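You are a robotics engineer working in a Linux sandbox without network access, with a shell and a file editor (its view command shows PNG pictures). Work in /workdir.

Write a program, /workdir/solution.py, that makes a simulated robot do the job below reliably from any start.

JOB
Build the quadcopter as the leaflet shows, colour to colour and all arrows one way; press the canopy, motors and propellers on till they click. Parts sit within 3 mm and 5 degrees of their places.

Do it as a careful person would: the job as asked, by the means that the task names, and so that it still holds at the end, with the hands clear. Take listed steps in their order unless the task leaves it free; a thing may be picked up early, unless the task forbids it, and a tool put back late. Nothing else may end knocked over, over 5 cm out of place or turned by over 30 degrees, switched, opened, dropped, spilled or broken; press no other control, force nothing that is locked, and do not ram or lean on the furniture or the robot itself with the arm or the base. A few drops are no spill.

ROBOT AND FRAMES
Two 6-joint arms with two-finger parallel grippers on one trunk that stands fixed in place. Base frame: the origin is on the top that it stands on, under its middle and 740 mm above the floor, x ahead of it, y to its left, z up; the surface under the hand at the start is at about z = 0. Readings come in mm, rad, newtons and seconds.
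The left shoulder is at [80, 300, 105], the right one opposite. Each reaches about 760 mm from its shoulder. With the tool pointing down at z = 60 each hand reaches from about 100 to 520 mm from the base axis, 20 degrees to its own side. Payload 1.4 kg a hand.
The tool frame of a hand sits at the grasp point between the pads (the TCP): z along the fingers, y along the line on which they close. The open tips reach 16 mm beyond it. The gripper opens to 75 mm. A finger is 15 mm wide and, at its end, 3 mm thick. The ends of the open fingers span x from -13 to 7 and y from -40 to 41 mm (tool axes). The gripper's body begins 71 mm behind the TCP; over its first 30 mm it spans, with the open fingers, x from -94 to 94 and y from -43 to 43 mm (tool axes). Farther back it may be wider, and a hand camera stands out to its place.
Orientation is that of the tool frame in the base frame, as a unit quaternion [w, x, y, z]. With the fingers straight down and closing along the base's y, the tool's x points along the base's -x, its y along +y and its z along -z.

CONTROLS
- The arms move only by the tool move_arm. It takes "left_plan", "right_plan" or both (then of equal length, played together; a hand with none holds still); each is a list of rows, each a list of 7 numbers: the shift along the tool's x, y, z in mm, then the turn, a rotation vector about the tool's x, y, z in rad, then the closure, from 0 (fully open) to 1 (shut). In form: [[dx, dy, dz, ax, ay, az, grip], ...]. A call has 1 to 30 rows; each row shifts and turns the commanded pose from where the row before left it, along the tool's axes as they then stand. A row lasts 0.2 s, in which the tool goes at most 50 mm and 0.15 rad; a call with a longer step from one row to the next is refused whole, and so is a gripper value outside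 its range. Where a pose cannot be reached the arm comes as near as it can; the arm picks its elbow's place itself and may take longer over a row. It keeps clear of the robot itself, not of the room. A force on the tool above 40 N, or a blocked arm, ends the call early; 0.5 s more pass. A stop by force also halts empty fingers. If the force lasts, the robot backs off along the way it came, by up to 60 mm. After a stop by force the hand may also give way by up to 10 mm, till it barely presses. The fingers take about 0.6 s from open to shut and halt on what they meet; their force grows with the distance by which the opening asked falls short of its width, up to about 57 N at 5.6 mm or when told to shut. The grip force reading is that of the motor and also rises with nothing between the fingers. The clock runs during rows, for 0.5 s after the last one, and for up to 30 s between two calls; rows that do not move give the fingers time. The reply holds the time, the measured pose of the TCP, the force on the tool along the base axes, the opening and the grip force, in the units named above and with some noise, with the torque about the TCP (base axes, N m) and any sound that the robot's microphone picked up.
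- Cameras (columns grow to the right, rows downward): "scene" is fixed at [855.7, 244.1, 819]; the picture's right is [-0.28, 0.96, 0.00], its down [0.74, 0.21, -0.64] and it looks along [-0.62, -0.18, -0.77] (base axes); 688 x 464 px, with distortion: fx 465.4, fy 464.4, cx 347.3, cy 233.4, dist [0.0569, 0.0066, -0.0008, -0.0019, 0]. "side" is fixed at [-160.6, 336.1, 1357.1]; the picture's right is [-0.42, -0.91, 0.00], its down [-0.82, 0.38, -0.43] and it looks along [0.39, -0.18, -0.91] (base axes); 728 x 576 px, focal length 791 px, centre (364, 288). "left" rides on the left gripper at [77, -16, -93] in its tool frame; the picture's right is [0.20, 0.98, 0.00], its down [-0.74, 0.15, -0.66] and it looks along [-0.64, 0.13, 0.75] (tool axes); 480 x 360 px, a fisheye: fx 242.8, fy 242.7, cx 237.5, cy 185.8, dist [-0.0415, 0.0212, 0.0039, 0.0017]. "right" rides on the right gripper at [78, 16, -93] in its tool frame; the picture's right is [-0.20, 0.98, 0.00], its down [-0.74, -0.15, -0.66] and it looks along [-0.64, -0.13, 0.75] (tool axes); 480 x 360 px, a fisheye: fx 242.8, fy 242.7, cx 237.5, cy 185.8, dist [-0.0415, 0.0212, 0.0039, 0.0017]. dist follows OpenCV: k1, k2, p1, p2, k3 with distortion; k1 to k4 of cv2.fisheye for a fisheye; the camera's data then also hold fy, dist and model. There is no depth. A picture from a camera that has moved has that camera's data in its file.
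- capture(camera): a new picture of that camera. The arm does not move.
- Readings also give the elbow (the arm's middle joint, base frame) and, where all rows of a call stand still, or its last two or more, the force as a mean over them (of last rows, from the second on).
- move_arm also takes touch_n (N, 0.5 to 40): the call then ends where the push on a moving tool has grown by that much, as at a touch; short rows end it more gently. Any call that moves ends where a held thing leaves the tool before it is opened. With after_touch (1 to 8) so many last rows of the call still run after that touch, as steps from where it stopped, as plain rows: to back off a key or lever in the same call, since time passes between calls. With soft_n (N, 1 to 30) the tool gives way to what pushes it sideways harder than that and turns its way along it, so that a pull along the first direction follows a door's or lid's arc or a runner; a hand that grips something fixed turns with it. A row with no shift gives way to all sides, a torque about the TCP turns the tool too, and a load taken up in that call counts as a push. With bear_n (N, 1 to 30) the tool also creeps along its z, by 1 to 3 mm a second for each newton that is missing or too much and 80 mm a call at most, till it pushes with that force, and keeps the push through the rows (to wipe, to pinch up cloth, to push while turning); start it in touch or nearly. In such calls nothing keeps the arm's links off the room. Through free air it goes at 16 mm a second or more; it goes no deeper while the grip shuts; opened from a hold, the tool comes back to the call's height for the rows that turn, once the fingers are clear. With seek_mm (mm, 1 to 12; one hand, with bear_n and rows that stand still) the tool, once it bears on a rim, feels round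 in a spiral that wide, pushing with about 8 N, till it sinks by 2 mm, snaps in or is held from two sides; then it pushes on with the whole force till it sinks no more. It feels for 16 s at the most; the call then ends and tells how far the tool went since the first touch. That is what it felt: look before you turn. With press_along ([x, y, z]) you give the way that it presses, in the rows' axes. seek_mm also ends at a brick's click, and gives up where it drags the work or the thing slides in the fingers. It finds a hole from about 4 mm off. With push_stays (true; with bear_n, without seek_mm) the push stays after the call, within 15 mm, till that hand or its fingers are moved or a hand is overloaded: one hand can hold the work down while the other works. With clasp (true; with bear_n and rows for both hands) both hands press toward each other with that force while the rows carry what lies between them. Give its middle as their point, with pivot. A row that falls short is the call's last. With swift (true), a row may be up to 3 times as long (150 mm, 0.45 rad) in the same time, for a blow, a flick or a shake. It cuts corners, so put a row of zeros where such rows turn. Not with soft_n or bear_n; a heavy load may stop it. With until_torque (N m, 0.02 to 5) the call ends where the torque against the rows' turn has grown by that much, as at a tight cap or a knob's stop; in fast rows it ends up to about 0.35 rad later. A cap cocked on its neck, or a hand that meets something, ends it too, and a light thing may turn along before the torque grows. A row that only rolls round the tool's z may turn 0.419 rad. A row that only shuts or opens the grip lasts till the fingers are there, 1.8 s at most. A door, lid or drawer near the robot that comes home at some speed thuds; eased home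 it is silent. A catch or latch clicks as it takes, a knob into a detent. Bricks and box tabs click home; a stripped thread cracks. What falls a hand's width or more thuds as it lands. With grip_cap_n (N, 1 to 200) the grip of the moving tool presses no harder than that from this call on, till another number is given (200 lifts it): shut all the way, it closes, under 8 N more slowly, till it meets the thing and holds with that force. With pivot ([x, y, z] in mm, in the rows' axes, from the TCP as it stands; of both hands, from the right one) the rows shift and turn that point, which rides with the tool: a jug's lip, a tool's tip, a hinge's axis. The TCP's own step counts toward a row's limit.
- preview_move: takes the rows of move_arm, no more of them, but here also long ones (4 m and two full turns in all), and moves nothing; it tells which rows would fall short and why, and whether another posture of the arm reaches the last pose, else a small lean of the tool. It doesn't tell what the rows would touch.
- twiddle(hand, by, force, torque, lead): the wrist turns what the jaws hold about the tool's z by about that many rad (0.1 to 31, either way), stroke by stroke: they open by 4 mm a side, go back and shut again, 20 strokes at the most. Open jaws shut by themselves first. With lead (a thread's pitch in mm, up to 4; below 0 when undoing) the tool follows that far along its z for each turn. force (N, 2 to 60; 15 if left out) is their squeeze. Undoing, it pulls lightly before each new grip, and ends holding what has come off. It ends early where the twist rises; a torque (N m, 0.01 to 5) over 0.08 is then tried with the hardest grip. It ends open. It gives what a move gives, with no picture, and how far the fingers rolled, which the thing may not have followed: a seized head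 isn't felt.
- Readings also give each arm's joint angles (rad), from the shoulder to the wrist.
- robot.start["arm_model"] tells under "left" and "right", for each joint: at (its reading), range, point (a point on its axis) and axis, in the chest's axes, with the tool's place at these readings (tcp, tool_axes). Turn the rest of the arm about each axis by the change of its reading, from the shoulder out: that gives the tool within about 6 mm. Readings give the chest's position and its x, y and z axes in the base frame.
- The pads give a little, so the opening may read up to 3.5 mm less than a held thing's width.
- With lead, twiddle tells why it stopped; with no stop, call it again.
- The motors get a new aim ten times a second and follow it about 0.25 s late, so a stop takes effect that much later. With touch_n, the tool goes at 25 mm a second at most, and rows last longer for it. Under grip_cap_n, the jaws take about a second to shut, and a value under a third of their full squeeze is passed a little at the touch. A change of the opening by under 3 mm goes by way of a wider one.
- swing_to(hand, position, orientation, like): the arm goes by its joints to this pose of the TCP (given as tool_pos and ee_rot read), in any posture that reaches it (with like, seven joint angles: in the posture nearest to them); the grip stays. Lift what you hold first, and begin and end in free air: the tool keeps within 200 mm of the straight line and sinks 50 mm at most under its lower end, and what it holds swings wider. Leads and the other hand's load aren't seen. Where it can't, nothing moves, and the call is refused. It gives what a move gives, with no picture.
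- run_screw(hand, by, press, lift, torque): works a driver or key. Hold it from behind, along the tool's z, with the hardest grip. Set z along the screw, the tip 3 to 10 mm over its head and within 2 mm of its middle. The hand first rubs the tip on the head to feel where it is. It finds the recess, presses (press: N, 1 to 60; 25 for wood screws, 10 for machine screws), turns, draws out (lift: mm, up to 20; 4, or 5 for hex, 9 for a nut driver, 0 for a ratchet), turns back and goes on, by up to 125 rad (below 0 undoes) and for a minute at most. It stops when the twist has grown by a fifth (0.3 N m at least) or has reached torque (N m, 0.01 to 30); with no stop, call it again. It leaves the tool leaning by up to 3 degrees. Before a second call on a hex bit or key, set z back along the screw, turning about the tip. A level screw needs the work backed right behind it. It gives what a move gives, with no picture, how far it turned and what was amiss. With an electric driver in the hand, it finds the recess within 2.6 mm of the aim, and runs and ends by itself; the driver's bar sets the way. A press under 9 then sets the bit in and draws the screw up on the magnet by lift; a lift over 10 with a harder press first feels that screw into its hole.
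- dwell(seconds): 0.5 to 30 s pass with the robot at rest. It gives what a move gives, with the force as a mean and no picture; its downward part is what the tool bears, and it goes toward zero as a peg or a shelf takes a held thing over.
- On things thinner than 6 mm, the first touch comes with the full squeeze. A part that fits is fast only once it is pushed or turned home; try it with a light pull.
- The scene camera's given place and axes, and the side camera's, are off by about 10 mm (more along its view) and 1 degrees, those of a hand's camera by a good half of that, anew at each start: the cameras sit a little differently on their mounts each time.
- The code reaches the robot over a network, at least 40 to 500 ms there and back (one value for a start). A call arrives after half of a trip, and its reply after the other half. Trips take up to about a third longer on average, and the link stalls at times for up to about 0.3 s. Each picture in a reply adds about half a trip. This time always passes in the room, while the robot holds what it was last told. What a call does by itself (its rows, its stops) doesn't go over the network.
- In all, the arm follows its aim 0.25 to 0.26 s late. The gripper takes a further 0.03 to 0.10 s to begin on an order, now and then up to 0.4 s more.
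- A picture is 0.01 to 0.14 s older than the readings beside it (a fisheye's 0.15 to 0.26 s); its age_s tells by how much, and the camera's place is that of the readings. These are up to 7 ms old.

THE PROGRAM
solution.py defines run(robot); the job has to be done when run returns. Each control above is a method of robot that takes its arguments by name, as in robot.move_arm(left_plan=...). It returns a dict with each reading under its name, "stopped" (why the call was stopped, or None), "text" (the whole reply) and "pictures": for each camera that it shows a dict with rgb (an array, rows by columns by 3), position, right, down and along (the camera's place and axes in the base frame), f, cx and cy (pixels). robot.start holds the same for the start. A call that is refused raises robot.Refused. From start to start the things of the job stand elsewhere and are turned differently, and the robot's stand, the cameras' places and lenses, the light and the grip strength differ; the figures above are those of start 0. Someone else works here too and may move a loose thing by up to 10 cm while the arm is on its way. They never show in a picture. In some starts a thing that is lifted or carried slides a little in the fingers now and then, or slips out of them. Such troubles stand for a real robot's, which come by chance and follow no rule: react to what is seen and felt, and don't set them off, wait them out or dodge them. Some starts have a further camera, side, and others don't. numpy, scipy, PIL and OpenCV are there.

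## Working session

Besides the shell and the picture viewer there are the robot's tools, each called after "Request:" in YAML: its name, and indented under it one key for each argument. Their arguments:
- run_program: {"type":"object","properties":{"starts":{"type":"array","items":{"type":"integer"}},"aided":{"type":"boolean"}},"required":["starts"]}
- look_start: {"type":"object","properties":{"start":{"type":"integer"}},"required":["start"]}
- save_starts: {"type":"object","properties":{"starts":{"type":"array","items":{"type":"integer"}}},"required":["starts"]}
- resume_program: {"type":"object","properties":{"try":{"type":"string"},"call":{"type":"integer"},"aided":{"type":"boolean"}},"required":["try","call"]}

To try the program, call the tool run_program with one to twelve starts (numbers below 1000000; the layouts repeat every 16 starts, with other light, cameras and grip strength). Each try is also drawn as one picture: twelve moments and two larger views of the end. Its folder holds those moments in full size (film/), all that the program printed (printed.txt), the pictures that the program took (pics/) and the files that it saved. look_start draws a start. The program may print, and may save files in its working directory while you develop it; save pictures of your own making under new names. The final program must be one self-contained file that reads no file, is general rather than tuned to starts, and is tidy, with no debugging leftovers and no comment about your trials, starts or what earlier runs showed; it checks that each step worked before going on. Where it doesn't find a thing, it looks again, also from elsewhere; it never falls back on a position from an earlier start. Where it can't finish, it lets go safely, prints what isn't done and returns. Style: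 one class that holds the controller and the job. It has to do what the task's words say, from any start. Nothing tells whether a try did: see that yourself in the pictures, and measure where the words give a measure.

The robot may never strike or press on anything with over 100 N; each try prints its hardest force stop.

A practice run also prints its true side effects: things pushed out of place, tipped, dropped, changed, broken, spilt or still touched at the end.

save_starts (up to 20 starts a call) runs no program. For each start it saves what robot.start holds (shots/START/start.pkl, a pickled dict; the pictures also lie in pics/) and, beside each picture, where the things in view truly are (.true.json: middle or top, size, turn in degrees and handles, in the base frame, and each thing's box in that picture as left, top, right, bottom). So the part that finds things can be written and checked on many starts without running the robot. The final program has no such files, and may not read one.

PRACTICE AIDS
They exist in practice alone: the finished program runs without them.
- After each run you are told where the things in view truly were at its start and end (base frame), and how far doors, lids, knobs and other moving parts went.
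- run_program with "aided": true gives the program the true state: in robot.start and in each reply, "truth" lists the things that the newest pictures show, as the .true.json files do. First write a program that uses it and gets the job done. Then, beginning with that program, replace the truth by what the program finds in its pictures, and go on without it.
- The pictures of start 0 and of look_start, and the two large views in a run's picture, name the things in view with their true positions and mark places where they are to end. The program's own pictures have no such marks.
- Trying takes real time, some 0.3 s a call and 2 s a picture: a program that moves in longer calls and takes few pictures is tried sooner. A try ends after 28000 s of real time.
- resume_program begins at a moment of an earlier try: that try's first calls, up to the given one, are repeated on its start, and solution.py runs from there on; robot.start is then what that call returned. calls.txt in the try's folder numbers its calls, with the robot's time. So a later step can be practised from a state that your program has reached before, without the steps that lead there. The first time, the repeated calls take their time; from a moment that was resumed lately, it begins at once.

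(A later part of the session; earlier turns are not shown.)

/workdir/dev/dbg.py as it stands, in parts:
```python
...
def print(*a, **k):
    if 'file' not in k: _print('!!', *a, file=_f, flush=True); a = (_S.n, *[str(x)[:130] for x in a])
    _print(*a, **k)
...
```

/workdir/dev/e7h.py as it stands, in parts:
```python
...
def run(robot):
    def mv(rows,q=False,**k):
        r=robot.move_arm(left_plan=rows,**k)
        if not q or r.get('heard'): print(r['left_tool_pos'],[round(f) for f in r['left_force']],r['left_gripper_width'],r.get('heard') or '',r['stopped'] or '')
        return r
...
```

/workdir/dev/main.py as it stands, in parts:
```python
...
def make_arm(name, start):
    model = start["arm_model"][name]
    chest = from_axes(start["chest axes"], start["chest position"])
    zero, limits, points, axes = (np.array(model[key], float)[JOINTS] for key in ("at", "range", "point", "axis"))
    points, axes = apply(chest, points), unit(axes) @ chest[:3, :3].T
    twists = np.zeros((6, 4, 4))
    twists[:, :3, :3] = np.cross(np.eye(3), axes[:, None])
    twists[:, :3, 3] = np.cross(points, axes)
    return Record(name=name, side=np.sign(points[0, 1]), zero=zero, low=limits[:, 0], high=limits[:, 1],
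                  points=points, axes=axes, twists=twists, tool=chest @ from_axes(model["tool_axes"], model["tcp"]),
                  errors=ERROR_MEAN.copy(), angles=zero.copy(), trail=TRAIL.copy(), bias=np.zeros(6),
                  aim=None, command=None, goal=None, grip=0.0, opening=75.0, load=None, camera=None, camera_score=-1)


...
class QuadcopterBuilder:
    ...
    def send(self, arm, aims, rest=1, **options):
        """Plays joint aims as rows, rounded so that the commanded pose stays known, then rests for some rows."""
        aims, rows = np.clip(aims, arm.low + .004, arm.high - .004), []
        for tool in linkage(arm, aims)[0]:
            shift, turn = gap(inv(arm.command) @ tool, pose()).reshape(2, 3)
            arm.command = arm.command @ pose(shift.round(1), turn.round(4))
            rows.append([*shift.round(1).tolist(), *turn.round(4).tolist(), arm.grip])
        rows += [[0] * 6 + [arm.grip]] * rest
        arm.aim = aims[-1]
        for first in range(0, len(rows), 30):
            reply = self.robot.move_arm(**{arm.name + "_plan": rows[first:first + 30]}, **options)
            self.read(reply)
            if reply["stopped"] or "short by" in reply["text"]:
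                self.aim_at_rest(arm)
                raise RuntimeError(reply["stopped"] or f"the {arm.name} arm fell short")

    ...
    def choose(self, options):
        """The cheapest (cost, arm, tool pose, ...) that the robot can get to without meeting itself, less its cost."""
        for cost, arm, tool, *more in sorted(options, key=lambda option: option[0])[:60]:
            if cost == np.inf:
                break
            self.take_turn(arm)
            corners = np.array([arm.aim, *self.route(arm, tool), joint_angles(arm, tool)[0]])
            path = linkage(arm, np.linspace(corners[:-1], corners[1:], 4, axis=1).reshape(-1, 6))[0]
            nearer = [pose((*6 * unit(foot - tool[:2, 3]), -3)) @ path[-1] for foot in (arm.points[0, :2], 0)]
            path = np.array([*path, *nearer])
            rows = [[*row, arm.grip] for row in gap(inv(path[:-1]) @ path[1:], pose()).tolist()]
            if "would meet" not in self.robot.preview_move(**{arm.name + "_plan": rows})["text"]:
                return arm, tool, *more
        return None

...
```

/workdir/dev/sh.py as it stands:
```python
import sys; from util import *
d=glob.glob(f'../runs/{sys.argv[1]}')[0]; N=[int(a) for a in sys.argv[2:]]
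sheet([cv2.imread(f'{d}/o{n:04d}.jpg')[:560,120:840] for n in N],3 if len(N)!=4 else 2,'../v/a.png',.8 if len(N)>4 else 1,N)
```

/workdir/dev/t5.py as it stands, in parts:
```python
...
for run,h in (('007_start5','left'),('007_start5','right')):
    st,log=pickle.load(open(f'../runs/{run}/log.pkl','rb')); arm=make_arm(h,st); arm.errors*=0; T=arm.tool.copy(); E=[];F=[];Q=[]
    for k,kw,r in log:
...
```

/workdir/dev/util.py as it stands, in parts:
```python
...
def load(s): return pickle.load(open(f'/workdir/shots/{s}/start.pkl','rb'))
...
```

```bash
cd /workdir/dev; export OMP_NUM_THREADS=1; python - <<'EOF'
import pickle
from main import *
np.set_printoptions(precision=2,suppress=True,linewidth=220)
for run,a,b in (('021_start22',326,349),('021_start27',580,592)):
    st,log=pickle.load(open(f'../runs/{run}/log.pkl','rb'))
    for n,(k,kw,r) in enumerate(log,1):
        if a<=n<=b:
            if k=='preview_move': print(n,list(kw),len(list(kw.values())[0]),'grip %.2f'%list(kw.values())[0][0][6],r['text'][:230].replace('\n',' | '))
            elif 'short by' in r['text']: print(n,r['left_tool_pos'],r['left_joint angles'],len(kw['left_plan']))
print(st['arm_model']['left']['point'],st['arm_model']['left']['range'])
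EOF
python j4.py 021_start22 left 320 350 6; python sh.py 021_start22 332 346 356
```

```text
330 ['left_plan'] 21 grip 1.00 every row is in reach
333 [75.8, 424.7, 77.5] [-1.66, -0.253, 0.0, 2.278, 1.279, 1.524, 0.44] 11
337 ['left_plan'] 9 grip 0.65 left hand would fall short: row 6, 7, 8 (row 6: the arm would meet the robot's body; short by 24.0 mm and 0.0 rad; another posture of the arm reaches the last pose)
338 ['left_plan'] 21 grip 0.65 left hand would fall short: row 18, 19, 20 (row 18: the arm would meet the robot's body; short by 6.0 mm and 0.0 rad; no clear posture reaches the last pose from here)
339 ['left_plan'] 9 grip 0.65 left hand would fall short: row 7, 8 (row 7: the arm would meet the robot's body; short by 7.0 mm and 0.0 rad; no clear posture reaches the last pose from here; it does with the tool turned by [-0.454, -0.262, 0.017] rad about the
340 ['left_plan'] 9 grip 0.65 left hand would fall short: row 6, 7, 8 (row 6: the arm would meet the robot's body; short by 24.0 mm and 0.0 rad; no clear posture reaches the last pose from here; it does with the tool turned by [-0.227, -0.14, 0.0] rad about th
341 ['left_plan'] 9 grip 0.65 left hand would fall short: row 6, 7, 8 (row 6: the arm would meet the robot's body; short by 9.0 mm and 0.0 rad; no clear posture reaches the last pose from here)
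342 ['left_plan'] 21 grip 0.65 left hand would fall short: row 19, 20 (row 19: the arm would meet the robot's body; short by 13.0 mm and 0.0 rad; no clear posture reaches the last pose from here)
343 ['left_plan'] 21 grip 0.65 left hand would fall short: row 19, 20 (row 19: the arm would meet the robot's body; short by 19.0 mm and 0.0 rad; no clear posture reaches the last pose from here)
344 ['left_plan'] 9 grip 0.65 every row is in reach
347 [75.5, 431.5, 69.1] [-1.63, 0.145, 0.0, 2.117, 1.403, 1.536, 0.408] 11
582 ['left_plan'] 21 grip 1.00 every row is in reach
587 [150.9, 164.2, 76.1] [0.185, -0.499, 0.0, 2.557, 1.222, 1.084, 1.66] 21
591 ['left_plan'] 21 grip 0.60 every row is in reach
[[60.0, 300.0, -40.9], [80.0, 299.8, 0.0], [80.0, 299.8, 0.0], [191.8, 298.8, 239.2], [443.8, 296.7, 250.8], [482.6, 296.4, 176.5], [442.8, 296.3, 141.5]] [[-2.58309, 3.01942], [-1.53589, 2.05949], [0.0, 0.0], [0.03491, 3.05433], [-1.53589, 1.53589], [0.03491, 3.10669], [-2.05949, 2.05949]]
321 [ 0.4 -0.3 -0.5 -4.4 -4.4  1.2] [338 197  72] lim,elbow [ 291 1624] 30
329 [ 0.1 -0.2 13.  -2.8 -4.8  1.4] [ 75 425  78] lim,elbow [  12 1630] 59
348 [ 0.1 -1.  26.7 30.5 -1.  14.4] [ 77 433  75] lim,elbow [ 118 2103] 6
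```

View /workdir/v/a.png

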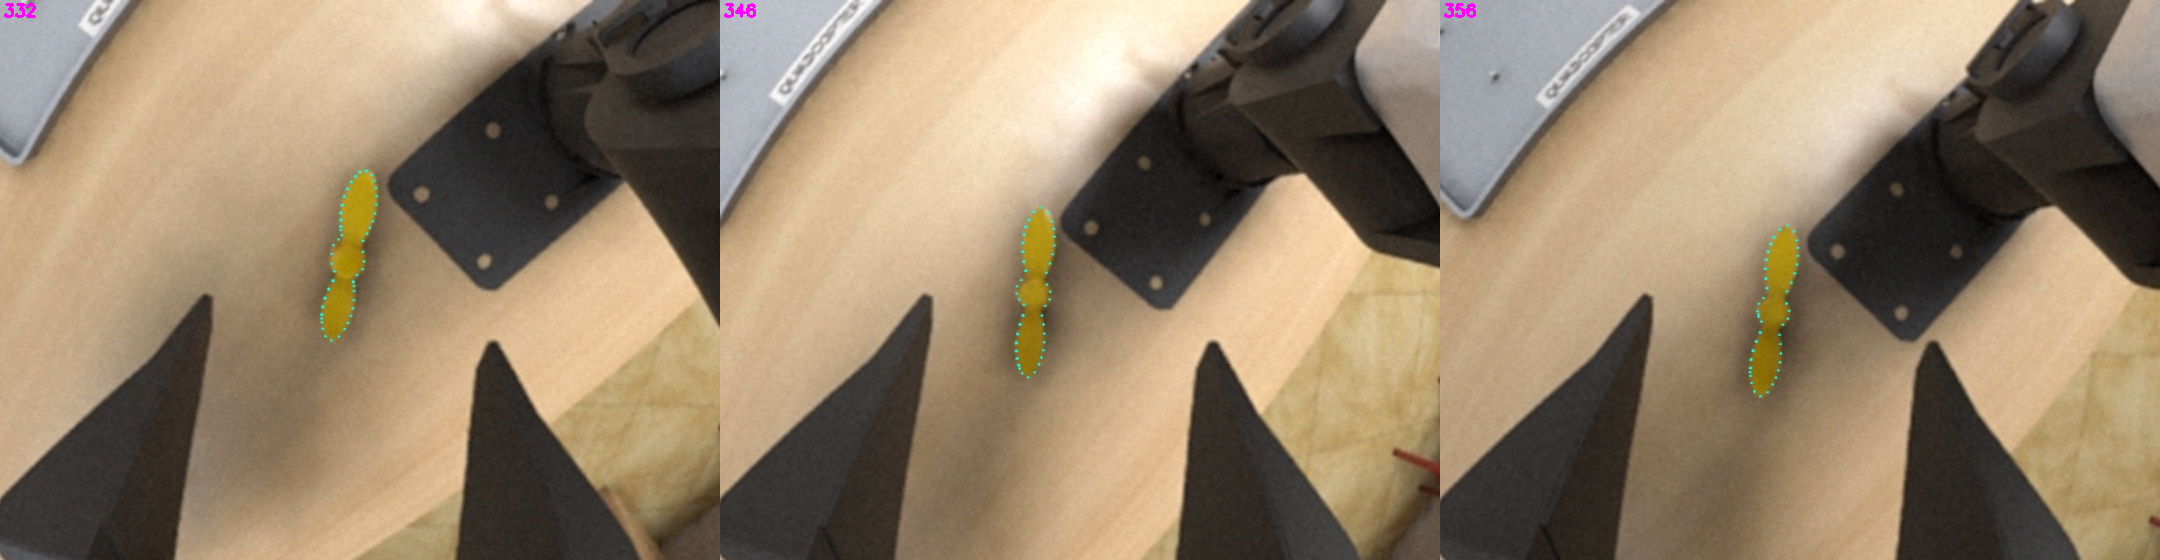

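```bash
cd /workdir; wc -l src/*; cat src/a_geom.py src/b_models.py
```

```text
   76 src/a_geom.py
  136 src/b_models.py
  161 src/c_vision.py
   94 src/d_arm.py
  309 src/e_job.py
  504 src/f_move.py
 1280 total
"""Builds the quadcopter kit with two soft arms and their hand cameras.

Each part is a small model of convex solids whose colour edges are fitted to the pictures.
One Kalman filter holds the places of the parts together with the errors of both arms, so
every picture also calibrates the arm that took it. Lengths are in mm, angles in rad.
"""
from contextlib import suppress
from functools import lru_cache
from itertools import combinations, product
from types import SimpleNamespace as Record

import cv2
import numpy as np
from numpy.linalg import inv, norm, solve
from scipy.spatial import ConvexHull
from scipy.spatial.transform import Rotation

# ---------------------------------------------------------------------------- poses

DOWN = np.diag([-1.0, 1.0, -1.0, 1.0])


def pose(place=(0, 0, 0), turn=(0, 0, 0)):
    """The 4x4 pose with this origin and this rotation vector."""
    result = np.eye(4)
    result[:3, :3] = cv2.Rodrigues(np.array(turn, float))[0]
    result[:3, 3] = place
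    return result


def yawed(angle, place=(0, 0, 0)):
    return pose(place, (0, 0, angle))


def raised(start, height):
    return pose((0, 0, height)) @ start


def from_axes(axes, place):
    return pose(place, Rotation.from_matrix(np.array(axes).T).as_rotvec())


def nudged(start, step):
    """A pose shifted by step[:3] and turned about its own origin by step[3:]."""
    result = pose(turn=step[3:]) @ start
    result[:3, 3] = start[:3, 3] + step[:3]
    return result


def gap(goal, start):
    """The step (or steps, for stacks of poses) that nudges start onto goal."""
    shift = goal[..., :3, 3] - start[..., :3, 3]
    turn = Rotation.from_matrix((goal[..., :3, :3] @ start[..., :3, :3].swapaxes(-1, -2)).reshape(-1, 3, 3))
    return np.concatenate([shift, turn.as_rotvec().reshape(shift.shape)], -1)


def apply(where, points):
    return points @ where[..., :3, :3].swapaxes(-1, -2) + where[..., None, :3, 3]


def tilt_of(where):
    return np.arccos(np.clip(where[..., 2, 2], -1, 1))


def unit(vectors):
    return vectors / (norm(vectors, axis=-1, keepdims=True) + 1e-12)


def ramp(value, low, high):
    return np.clip((value - low) / (high - low), 0, 1)


def spread(*sigmas):
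    return np.diag(np.square(sigmas, dtype=float))


# ---------------------------------------------------------------------------- the kit

PAINTS = ["plain", "red", "green", "yellow", "blue", "purple", "dark", "white"]
DARK = PAINTS.index("dark")
CUPS = {"red": (-62, -62), "green": (62, -62), "yellow": (-62, 62), "blue": (62, 62)}
SIDES = (1, -1)


def ring(radius, z, x=0, y=0, count=16):
    angles = np.arange(count) * 2 * np.pi / count
    radius *= 1 + (np.pi / count) ** 2 / 3
    return [(x + radius * np.cos(a), y + radius * np.sin(a), z) for a in angles]


def rod(radius, low, high, x=0, y=0, count=16):
    return ring(radius, low, x, y, count) + ring(radius, high, x, y, count)


def prism(corners, *heights):
    return [(x, y, z) for z in heights for x, y in corners]


def oblong(half_x, half_y, radius=0, x=0, y=0):
    return [(x + i * (half_x - radius + radius * np.cos(a)), y + j * (half_y - radius + radius * np.sin(a)))
            for i in SIDES for j in SIDES for a in np.linspace(0, np.pi / 2, 4 if radius else 1)]


def arrow(tip, neck, tail, head, stem, z, paint):
    return [(prism([(0, tip), (head, neck), (-head, neck)], z, z + .1), paint),
            (prism([(i * stem, y) for i in SIDES for y in (neck - .5, tail)], z, z + .1), paint)]


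def make_shape(solids):
    """Edges and faces of a list of (corners, paint); a 'shaded' paint is a darker patch."""
    ends, normals, owner, planes = [], [], [], []
    for index, (corners, _) in enumerate(solids):
        hull = ConvexHull(corners)
        faces = hull.equations
        for (face, corner), other in np.ndenumerate(hull.neighbors):
            if other > face and faces[face, :3] @ faces[other, :3] < .99999:
                ends.append(hull.points[np.delete(hull.simplices[face], corner)])
                normals.append(faces[[face, other], :3])
                owner.append(index)
        planes.append(np.unique(faces.round(5), axis=0))
    return Record(solids=solids, ends=np.array(ends), normals=np.array(normals), owner=np.array(owner),
                  corners=np.vstack([corners for corners, _ in solids]),
                  planes=np.vstack(planes).astype(np.float32),
                  first=np.cumsum([0] + [len(p) for p in planes[:-1]]),
                  paint=np.array([PAINTS.index(paint.split()[-1]) for _, paint in solids] + [0]),
                  shade=np.array([paint.startswith("shaded") for _, paint in solids] + [0]))


def frame_solids():
    """All parts stand on their z = 0, and their arrows point along -y."""
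    solids = [(prism(oblong(30, 40, 8), 11, 16), "dark"), (prism(oblong(17, 25), 16, 20), "dark"),
              (prism([(15.1, -39), (-15.1, -39), (9, -62), (-9, -62)], 11, 16), "dark")]
    for colour, (x, y) in CUPS.items():
        i, j = np.sign([x, y])
        boom = [(i * (d + k * 4.63), j * (d - k * 4.63)) for d in (20, 55) for k in SIDES]
        solids += [(prism(boom, 11, 15.9), "dark"),
                   (rod(12.05, 11, 24.1, x, y, 20), colour),
                   (rod(9.1, 24.1, 24.15, x, y, 20), "shaded " + colour),
                   (rod(3.3, 16, 36, i * 18.5, j * 28, 10), "yellow"),
                   (rod(1.8, 36, 41.5, i * 18.5, j * 28, 8), "plain")]
    return solids + arrow(-59, -49, -41, 7.8, 2.7, 16, "white")


def battery_solids():
    def block(half_x, half_y, top):
        section = (half_x - 2, 18.3 - top), (half_x, 2), (half_x, top - 2), (half_x - 2, top)
        return [(i * x, j * half_y, z) for i in SIDES for j in SIDES for x, z in section]
    return [(block(14.1, 22, 18.15), "plain"), (block(14.2, 11.25, 18.25), "purple")]


def board_solids():
    solids = [(prism(oblong(23.6, 33.2, 4.1), 0, 2.2), "green"), (prism(oblong(10, 10, y=8), 2.2, 14), "plain")]
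    solids += [(prism(oblong(3.1, 5.8, x=i * 18, y=-.5), 2.2, 2.6), "dark") for i in SIDES]
    solids += [(rod(4, 2.2, 2.25, i * 18.5, j * 28.1, 12), "plain") for i in SIDES for j in SIDES]
    return solids + arrow(-29.2, -17, -7.2, 9.4, 3.3, 2.2, "white")


def canopy_solids():
    shell = (prism(oblong(27.5, 36.9, 7), 0, 35) + prism(oblong(25.6, 34.9, 5), 42)
             + prism(oblong(20.8, 30, 2.2), 45))
    window, vents = prism(oblong(15, 1, y=-36.1), 17.5, 30.6), prism(oblong(27.7, 14.1, y=5.1), 12.2, 29.8)
    return [(shell, "white"), (window, "dark"), (vents, "dark")] + arrow(-17.6, 1.65, 16.9, 14.7, 5.25, 45, "yellow")


def motor_solids(colour):
    return [(rod(8.2, 0, 22.1) + ring(7.3, 23.6), "plain"), (rod(8.3, 10.6, 22.1), colour),
            (rod(6.47, 23.6, 23.65), "dark"), (rod(3.44, 23.6, 23.7, count=12), "plain"),
            (rod(1.8, 23.6, 30, count=8), "plain")]


def blade_pitch(cup):
    return .31 * np.sign(np.prod(cup))


def propeller_solids(colour):
    pitch = blade_pitch(CUPS[colour])
    widths = (3.8, 2.1), (11, 4.8), (19, 6.3), (26, 5.9), (32, 4.1), (36, 1.6)
    blade = np.array([(x, k * w, 11 + k * w * pitch + z) for x, w in widths for k in SIDES for z in (-.5, .5)])
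    hub = rod(6.3, 0, 14.6, count=12) + ring(4.4, 16.3, count=12)
    return [(hub, colour), (blade, colour), (blade * [-1, -1, 1], colour)]


@lru_cache(maxsize=None)
def finger_shape(opening):
    """Both fingers in the tool frame, from sections (z, back x, inner y, outer y, back's outer y)."""
    sections = [[(6.4, y, z), (6.4, outer, z), (back, y, z), (back, thin, z)] for z, back, y, outer, thin in (
        (16, -5.5, -.2, 2.9, 2), (-10.1, -28.5, .6, 7.5, 4.6), (-53, -67.2, 3.5, 25.5, 11.5),
        (-61.2, -82, 3.5, 25.4, 11.5))]
    return make_shape([((np.array(a + b) + [0, opening / 2, 0]) * [1, side, 1], "dark")
                       for side in SIDES for a, b in zip(sections, sections[1:])])


def cast(shape, where, origin, directions):
    """For each ray, the distance to the shape and the solid that it meets (-1: none)."""
    start = ((origin - where[:3, 3]) @ where[:3, :3]).astype(np.float32)
    slope = shape.planes[:, :3] @ (directions @ where[:3, :3]).astype(np.float32).T + np.float32(1e-9)
    along = -(shape.planes[:, :3] @ start + shape.planes[:, 3])[:, None] / slope
    enter = np.maximum.reduceat(np.where(slope < 0, along, -1e6), shape.first)
    leave = np.minimum.reduceat(np.where(slope > 0, along, 1e6), shape.first)
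    enter[(enter > leave) | (enter < 0)] = 1e6
    return enter.min(0), np.where(enter.min(0) < 1e6, enter.argmin(0), -1)


def distance_to(shape, points, most):
    """About how far each point, in the shape's frame, lies outside it; farther than most counts as most."""
    distance = np.full(points.shape[:-1], float(most))
    near = ((points > shape.corners.min(0) - most) & (points < shape.corners.max(0) + most)).all(-1)
    distance[near] = np.min([(points[near] @ planes[:, :3].T + planes[:, 3]).max(1)
                             for planes in np.split(shape.planes, shape.first[1:])], 0)
    return distance
```

```bash
cd /workdir; cat src/c_vision.py
```

```text
# ---------------------------------------------------------------------------- pictures


def make_view(picture, camera):
    """A hand camera's picture, taken from the pose camera, with one map for each paint."""
    rgb = picture["rgb"].astype(np.float32)
    r, g, b = cv2.split(cv2.GaussianBlur(rgb, (0, 0), .6) + 6)
    maps = np.stack([0 * r, ramp(1 - np.maximum(g, b) / r, .22, .5), ramp(1 - np.maximum(r, b) / g, .02, .25),
                     ramp(1 - b / np.minimum(r, g), .1, .62) * ramp(g / r, .42, .52) * ramp(r / g, .8, .9),
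                     ramp(1 - np.maximum(r, g) / b, .1, .32) * ramp(g / r, .88, .98),
                     ramp(1 - g / np.minimum(r, b), .03, .2) * ramp(b / r, .95, 1.1),
                     -1.6 * np.log(np.maximum(np.maximum(r, g), b)), 1.6 * np.log(b)])
    height, width = r.shape
    y, x = np.mgrid[:height, :width]
    clear = np.hypot(x - picture["cx"], y - picture["cy"]) < 1.12 * picture["f"]
    clear &= (x > 1) & (x < width - 2) & (y > 1) & (y < .8 * height)
    return Record(camera=camera, rgb=rgb, maps=maps, clear=clear, lens=np.array(picture["dist"], float),
                  focal=np.array([picture["f"], picture["fy"]]), centre=np.array([picture["cx"], picture["cy"]]))


def project(view, points):
    local = (points - view.camera[:3, 3]) @ view.camera[:3, :3]
    radius = np.hypot(local[..., 0], local[..., 1]) + 1e-9
    angle = np.minimum(np.arctan2(radius, local[..., 2]), 1.6)
    bent = angle * np.polyval([*view.lens[::-1], 1], angle ** 2)
    return local[..., :2] * (bent / radius)[..., None] * view.focal + view.centre


def rays(view, pixels):
    bent = ((pixels - view.centre) / view.focal).reshape(-1, 1, 2)
    flat = cv2.fisheye.undistortPoints(bent, np.eye(3), view.lens)[:, 0]
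    return unit(np.c_[flat, np.ones(len(flat))]) @ view.camera[:3, :3].T


def on_level(view, pixels, z):
    """Where the rays through these pixels meet the height z."""
    ways, eye = rays(view, pixels), view.camera[:3, 3]
    return eye + ways * ((z - eye[2]) / np.minimum(ways[:, 2], -1e-3))[:, None]


def cells(view, pixels):
    index = np.clip(np.rint(pixels).astype(int), 0, np.array(view.clear.shape[::-1]) - 1)
    return index[..., 1], index[..., 0]


def silhouette(view, shape, where, grow=3):
    ends = apply(where, shape.ends)
    pixels = project(view, np.linspace(ends[:, 0], ends[:, 1], 4, axis=1)).round().astype(np.int32)
    mask = np.zeros(view.clear.shape, np.uint8)
    for solid in range(len(shape.first)):
        cv2.fillConvexPoly(mask, cv2.convexHull(pixels[shape.owner == solid].reshape(-1, 2)), 1)
    return cv2.dilate(mask, cv2.getStructuringElement(cv2.MORPH_ELLIPSE, (2 * grow + 1,) * 2)) > 0


def outline(view, shape, where, others=(), step=2):
    """Points on the shape's visible edges between two paints; others (shape, pose) may hide them."""
    eye = view.camera[:3, 3]
    start, end = apply(where, shape.ends).swapaxes(0, 1)
    facing = np.einsum("efk,ek->ef", shape.normals @ where[:3, :3].T, eye - start) > 0
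    sharp = shape.normals.prod(1).sum(1) < .75
    edge = np.flatnonzero((facing[:, 0] != facing[:, 1]) | (facing.all(1) & sharp))
    length = np.minimum(norm(project(view, start[edge]) - project(view, end[edge]), axis=1), 300)
    count = np.maximum(np.rint(length / step), 1).astype(int)
    share = np.concatenate([(np.arange(n) + .5) / n for n in count])
    weight, edge = np.repeat(length / count / 2, count), np.repeat(edge, count)
    points = start[edge] + share[:, None] * (end - start)[edge]
    pixels = project(view, points)
    normal = unit(project(view, points + .01 * (end - start)[edge]) - pixels)[:, ::-1] * [1, -1]

    ways = rays(view, np.vstack([pixels, pixels - .8 * normal, pixels + .8 * normal]))
    depth, solid = (x.reshape(3, -1) for x in cast(shape, where, eye, ways))
    paint, shade = shape.paint[solid[1:]], shape.shade[solid[1:]]
    paint = np.where(paint[0] == paint[1], DARK * shade, paint)
    distance = norm(points - eye, axis=1) - 1.5
    keep = (paint[0] != paint[1]) & (solid[1:] == shape.owner[edge]).any(0) & (depth[0] > distance) & (weight > .1)
    whole = weight[keep].sum() + 1e-9
    keep &= view.clear[cells(view, pixels)]
    for other, there in others:
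        index = np.flatnonzero(keep)
        far, hit = (x.reshape(3, -1) for x in cast(other, there, eye, ways[np.tile(keep, 3)]))
        paint[:, index] = np.where(far[1:] < depth[1:, index], other.paint[hit[1:]], paint[:, index])
        depth[:, index] = np.minimum(far, depth[:, index])
    keep &= (paint[0] != paint[1]) & (depth[0] > distance)
    return Record(points=points[keep], pixels=pixels[keep], normal=normal[keep], paint=paint[:, keep],
                  weight=weight[keep], shown=weight[keep].sum() / whole)


def contrast(view, edges, pixels):
    """How well each edge point's two paints show on either side of each of its trial pixels."""
    one, two = cells(view, pixels - 1.5 * edges.normal[:, None]), cells(view, pixels + 1.5 * edges.normal[:, None])
    paint = edges.paint[:, :, None]
    change = np.clip(view.maps[(paint, *one)] - view.maps[(paint, *two)], -1, 1)
    trust = np.where(paint == 0, 0, np.where(paint < DARK, 1, .25))
    return (change[0] * trust[0] - change[1] * trust[1]) / trust.sum(0) * (view.clear[one] & view.clear[two])


def best_shift(view, edges, reach, depths):
    """The edge points' pixels, slid and scaled as a whole to where they match best."""
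    line = np.arange(-reach, reach + .1, 2)
    shifts = np.array(list(product(line, line)))
    ray = unit(edges.points.mean(0) - view.camera[:3, 3])
    scaled = [project(view, edges.points + depth * ray) for depth in depths]
    scores = np.array([edges.weight @ contrast(view, edges, pixels[:, None] + shifts) for pixels in scaled])
    depth, shift = np.unravel_index(np.argmax(scores * (1 - .1 * (shifts ** 2).sum(1) / reach ** 2)), scores.shape)
    return scaled[depth] + shifts[shift]


def match(view, edges, pixels, reach):
    """The nearest fitting picture edge across each edge point, and how sure it is (0 to 1)."""
    steps = np.arange(-reach - 1, reach + 1.1, .5)
    normal = edges.normal[:, None]
    line = pixels[:, None] + steps[:, None] * normal
    colour = np.mean([cv2.remap(view.rgb, (line + side * normal[..., ::-1] * [1, -1]).astype(np.float32), None,
                                cv2.INTER_CUBIC) for side in (-.7, 0, .7)], 0).clip(0)
    light = colour ** 2.1
    slope = norm(light[:, 3:] - light[:, :-3], axis=2)
    before, here, after = slope[:, :-2], slope[:, 1:-1], slope[:, 2:]
    peak = (here >= before) & (here > after)
    offset = steps[1:-4] + .75 + .25 * peak * (before - after) / np.minimum(before - 2 * here + after, -1e-3)
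    found = pixels[:, None] + offset[..., None] * normal
    strength = norm(colour[:, 4:-1] - colour[:, 1:-4], axis=2)
    quality = contrast(view, edges, found) * peak * ramp(strength, 4, 12)
    best = np.arange(len(found)), np.argmax(quality * (1 - .4 * (offset / reach) ** 2) * strength ** .25, 1)
    return found[best], ramp(quality[best], .1, .35)


def fit(view, shape, prior, doubt, others=(), search=0, reaches=(5, 3, 2), depths=(0,), step=2):
    """Fits a shape's pose to a picture; the score is the share of its edges that were found."""
    where, information = prior, inv(doubt)
    for turn, reach in enumerate(reaches):
        edges = outline(view, shape, where, others, step)
        if len(edges.weight) < 10:
            return Record(pose=prior, doubt=doubt, score=0, shown=0, size=0)
        pixels = best_shift(view, edges, search, depths) if search and not turn else edges.pixels
        found, sure = match(view, edges, pixels, reach)
        local = apply(inv(where), edges.points)
        for count in range(5):
            points = apply(where, local)
            across = (project(view, points + .01 * np.eye(4, 3)[:, None]) * edges.normal).sum(2)
            miss = (found * edges.normal).sum(1) - across[3]
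            slope = 100 * (across[:3] - across[3]).T
            slope = np.c_[slope, np.cross(points - where[:3, 3], slope)]
            scale = max(reach / 2 / (count + 1), .5) if turn or count else 1e3
            weight = edges.weight * sure / (1 + (miss / scale) ** 2) ** 2
            total = information + slope.T @ (weight[:, None] * slope)
            where = nudged(where, solve(total, slope.T @ (weight * miss) - information @ gap(where, prior)))
    score = np.average(sure * (np.abs(miss) < 1), weights=edges.weight)
    return Record(pose=where, doubt=inv(total), score=score, shown=edges.shown, size=edges.weight.sum())


def patches(view, paint, free):
    """The pixels of each patch of this paint within the mask free."""
    level = view.maps[PAINTS.index(paint)]
    ground = cv2.medianBlur((255 * level).astype(np.uint8), 61) / 255
    mask = ((level > np.clip(ground + .28, .45, .85)) & free).astype(np.uint8)
    count, labels = cv2.connectedComponents(cv2.dilate(mask, np.ones((3, 3), np.uint8)))
    labels *= mask
    sizes = np.bincount(labels.ravel(), minlength=count)
    return [np.argwhere(labels == label)[:, ::-1] for label in range(1, count) if sizes[label] >= 8]
```

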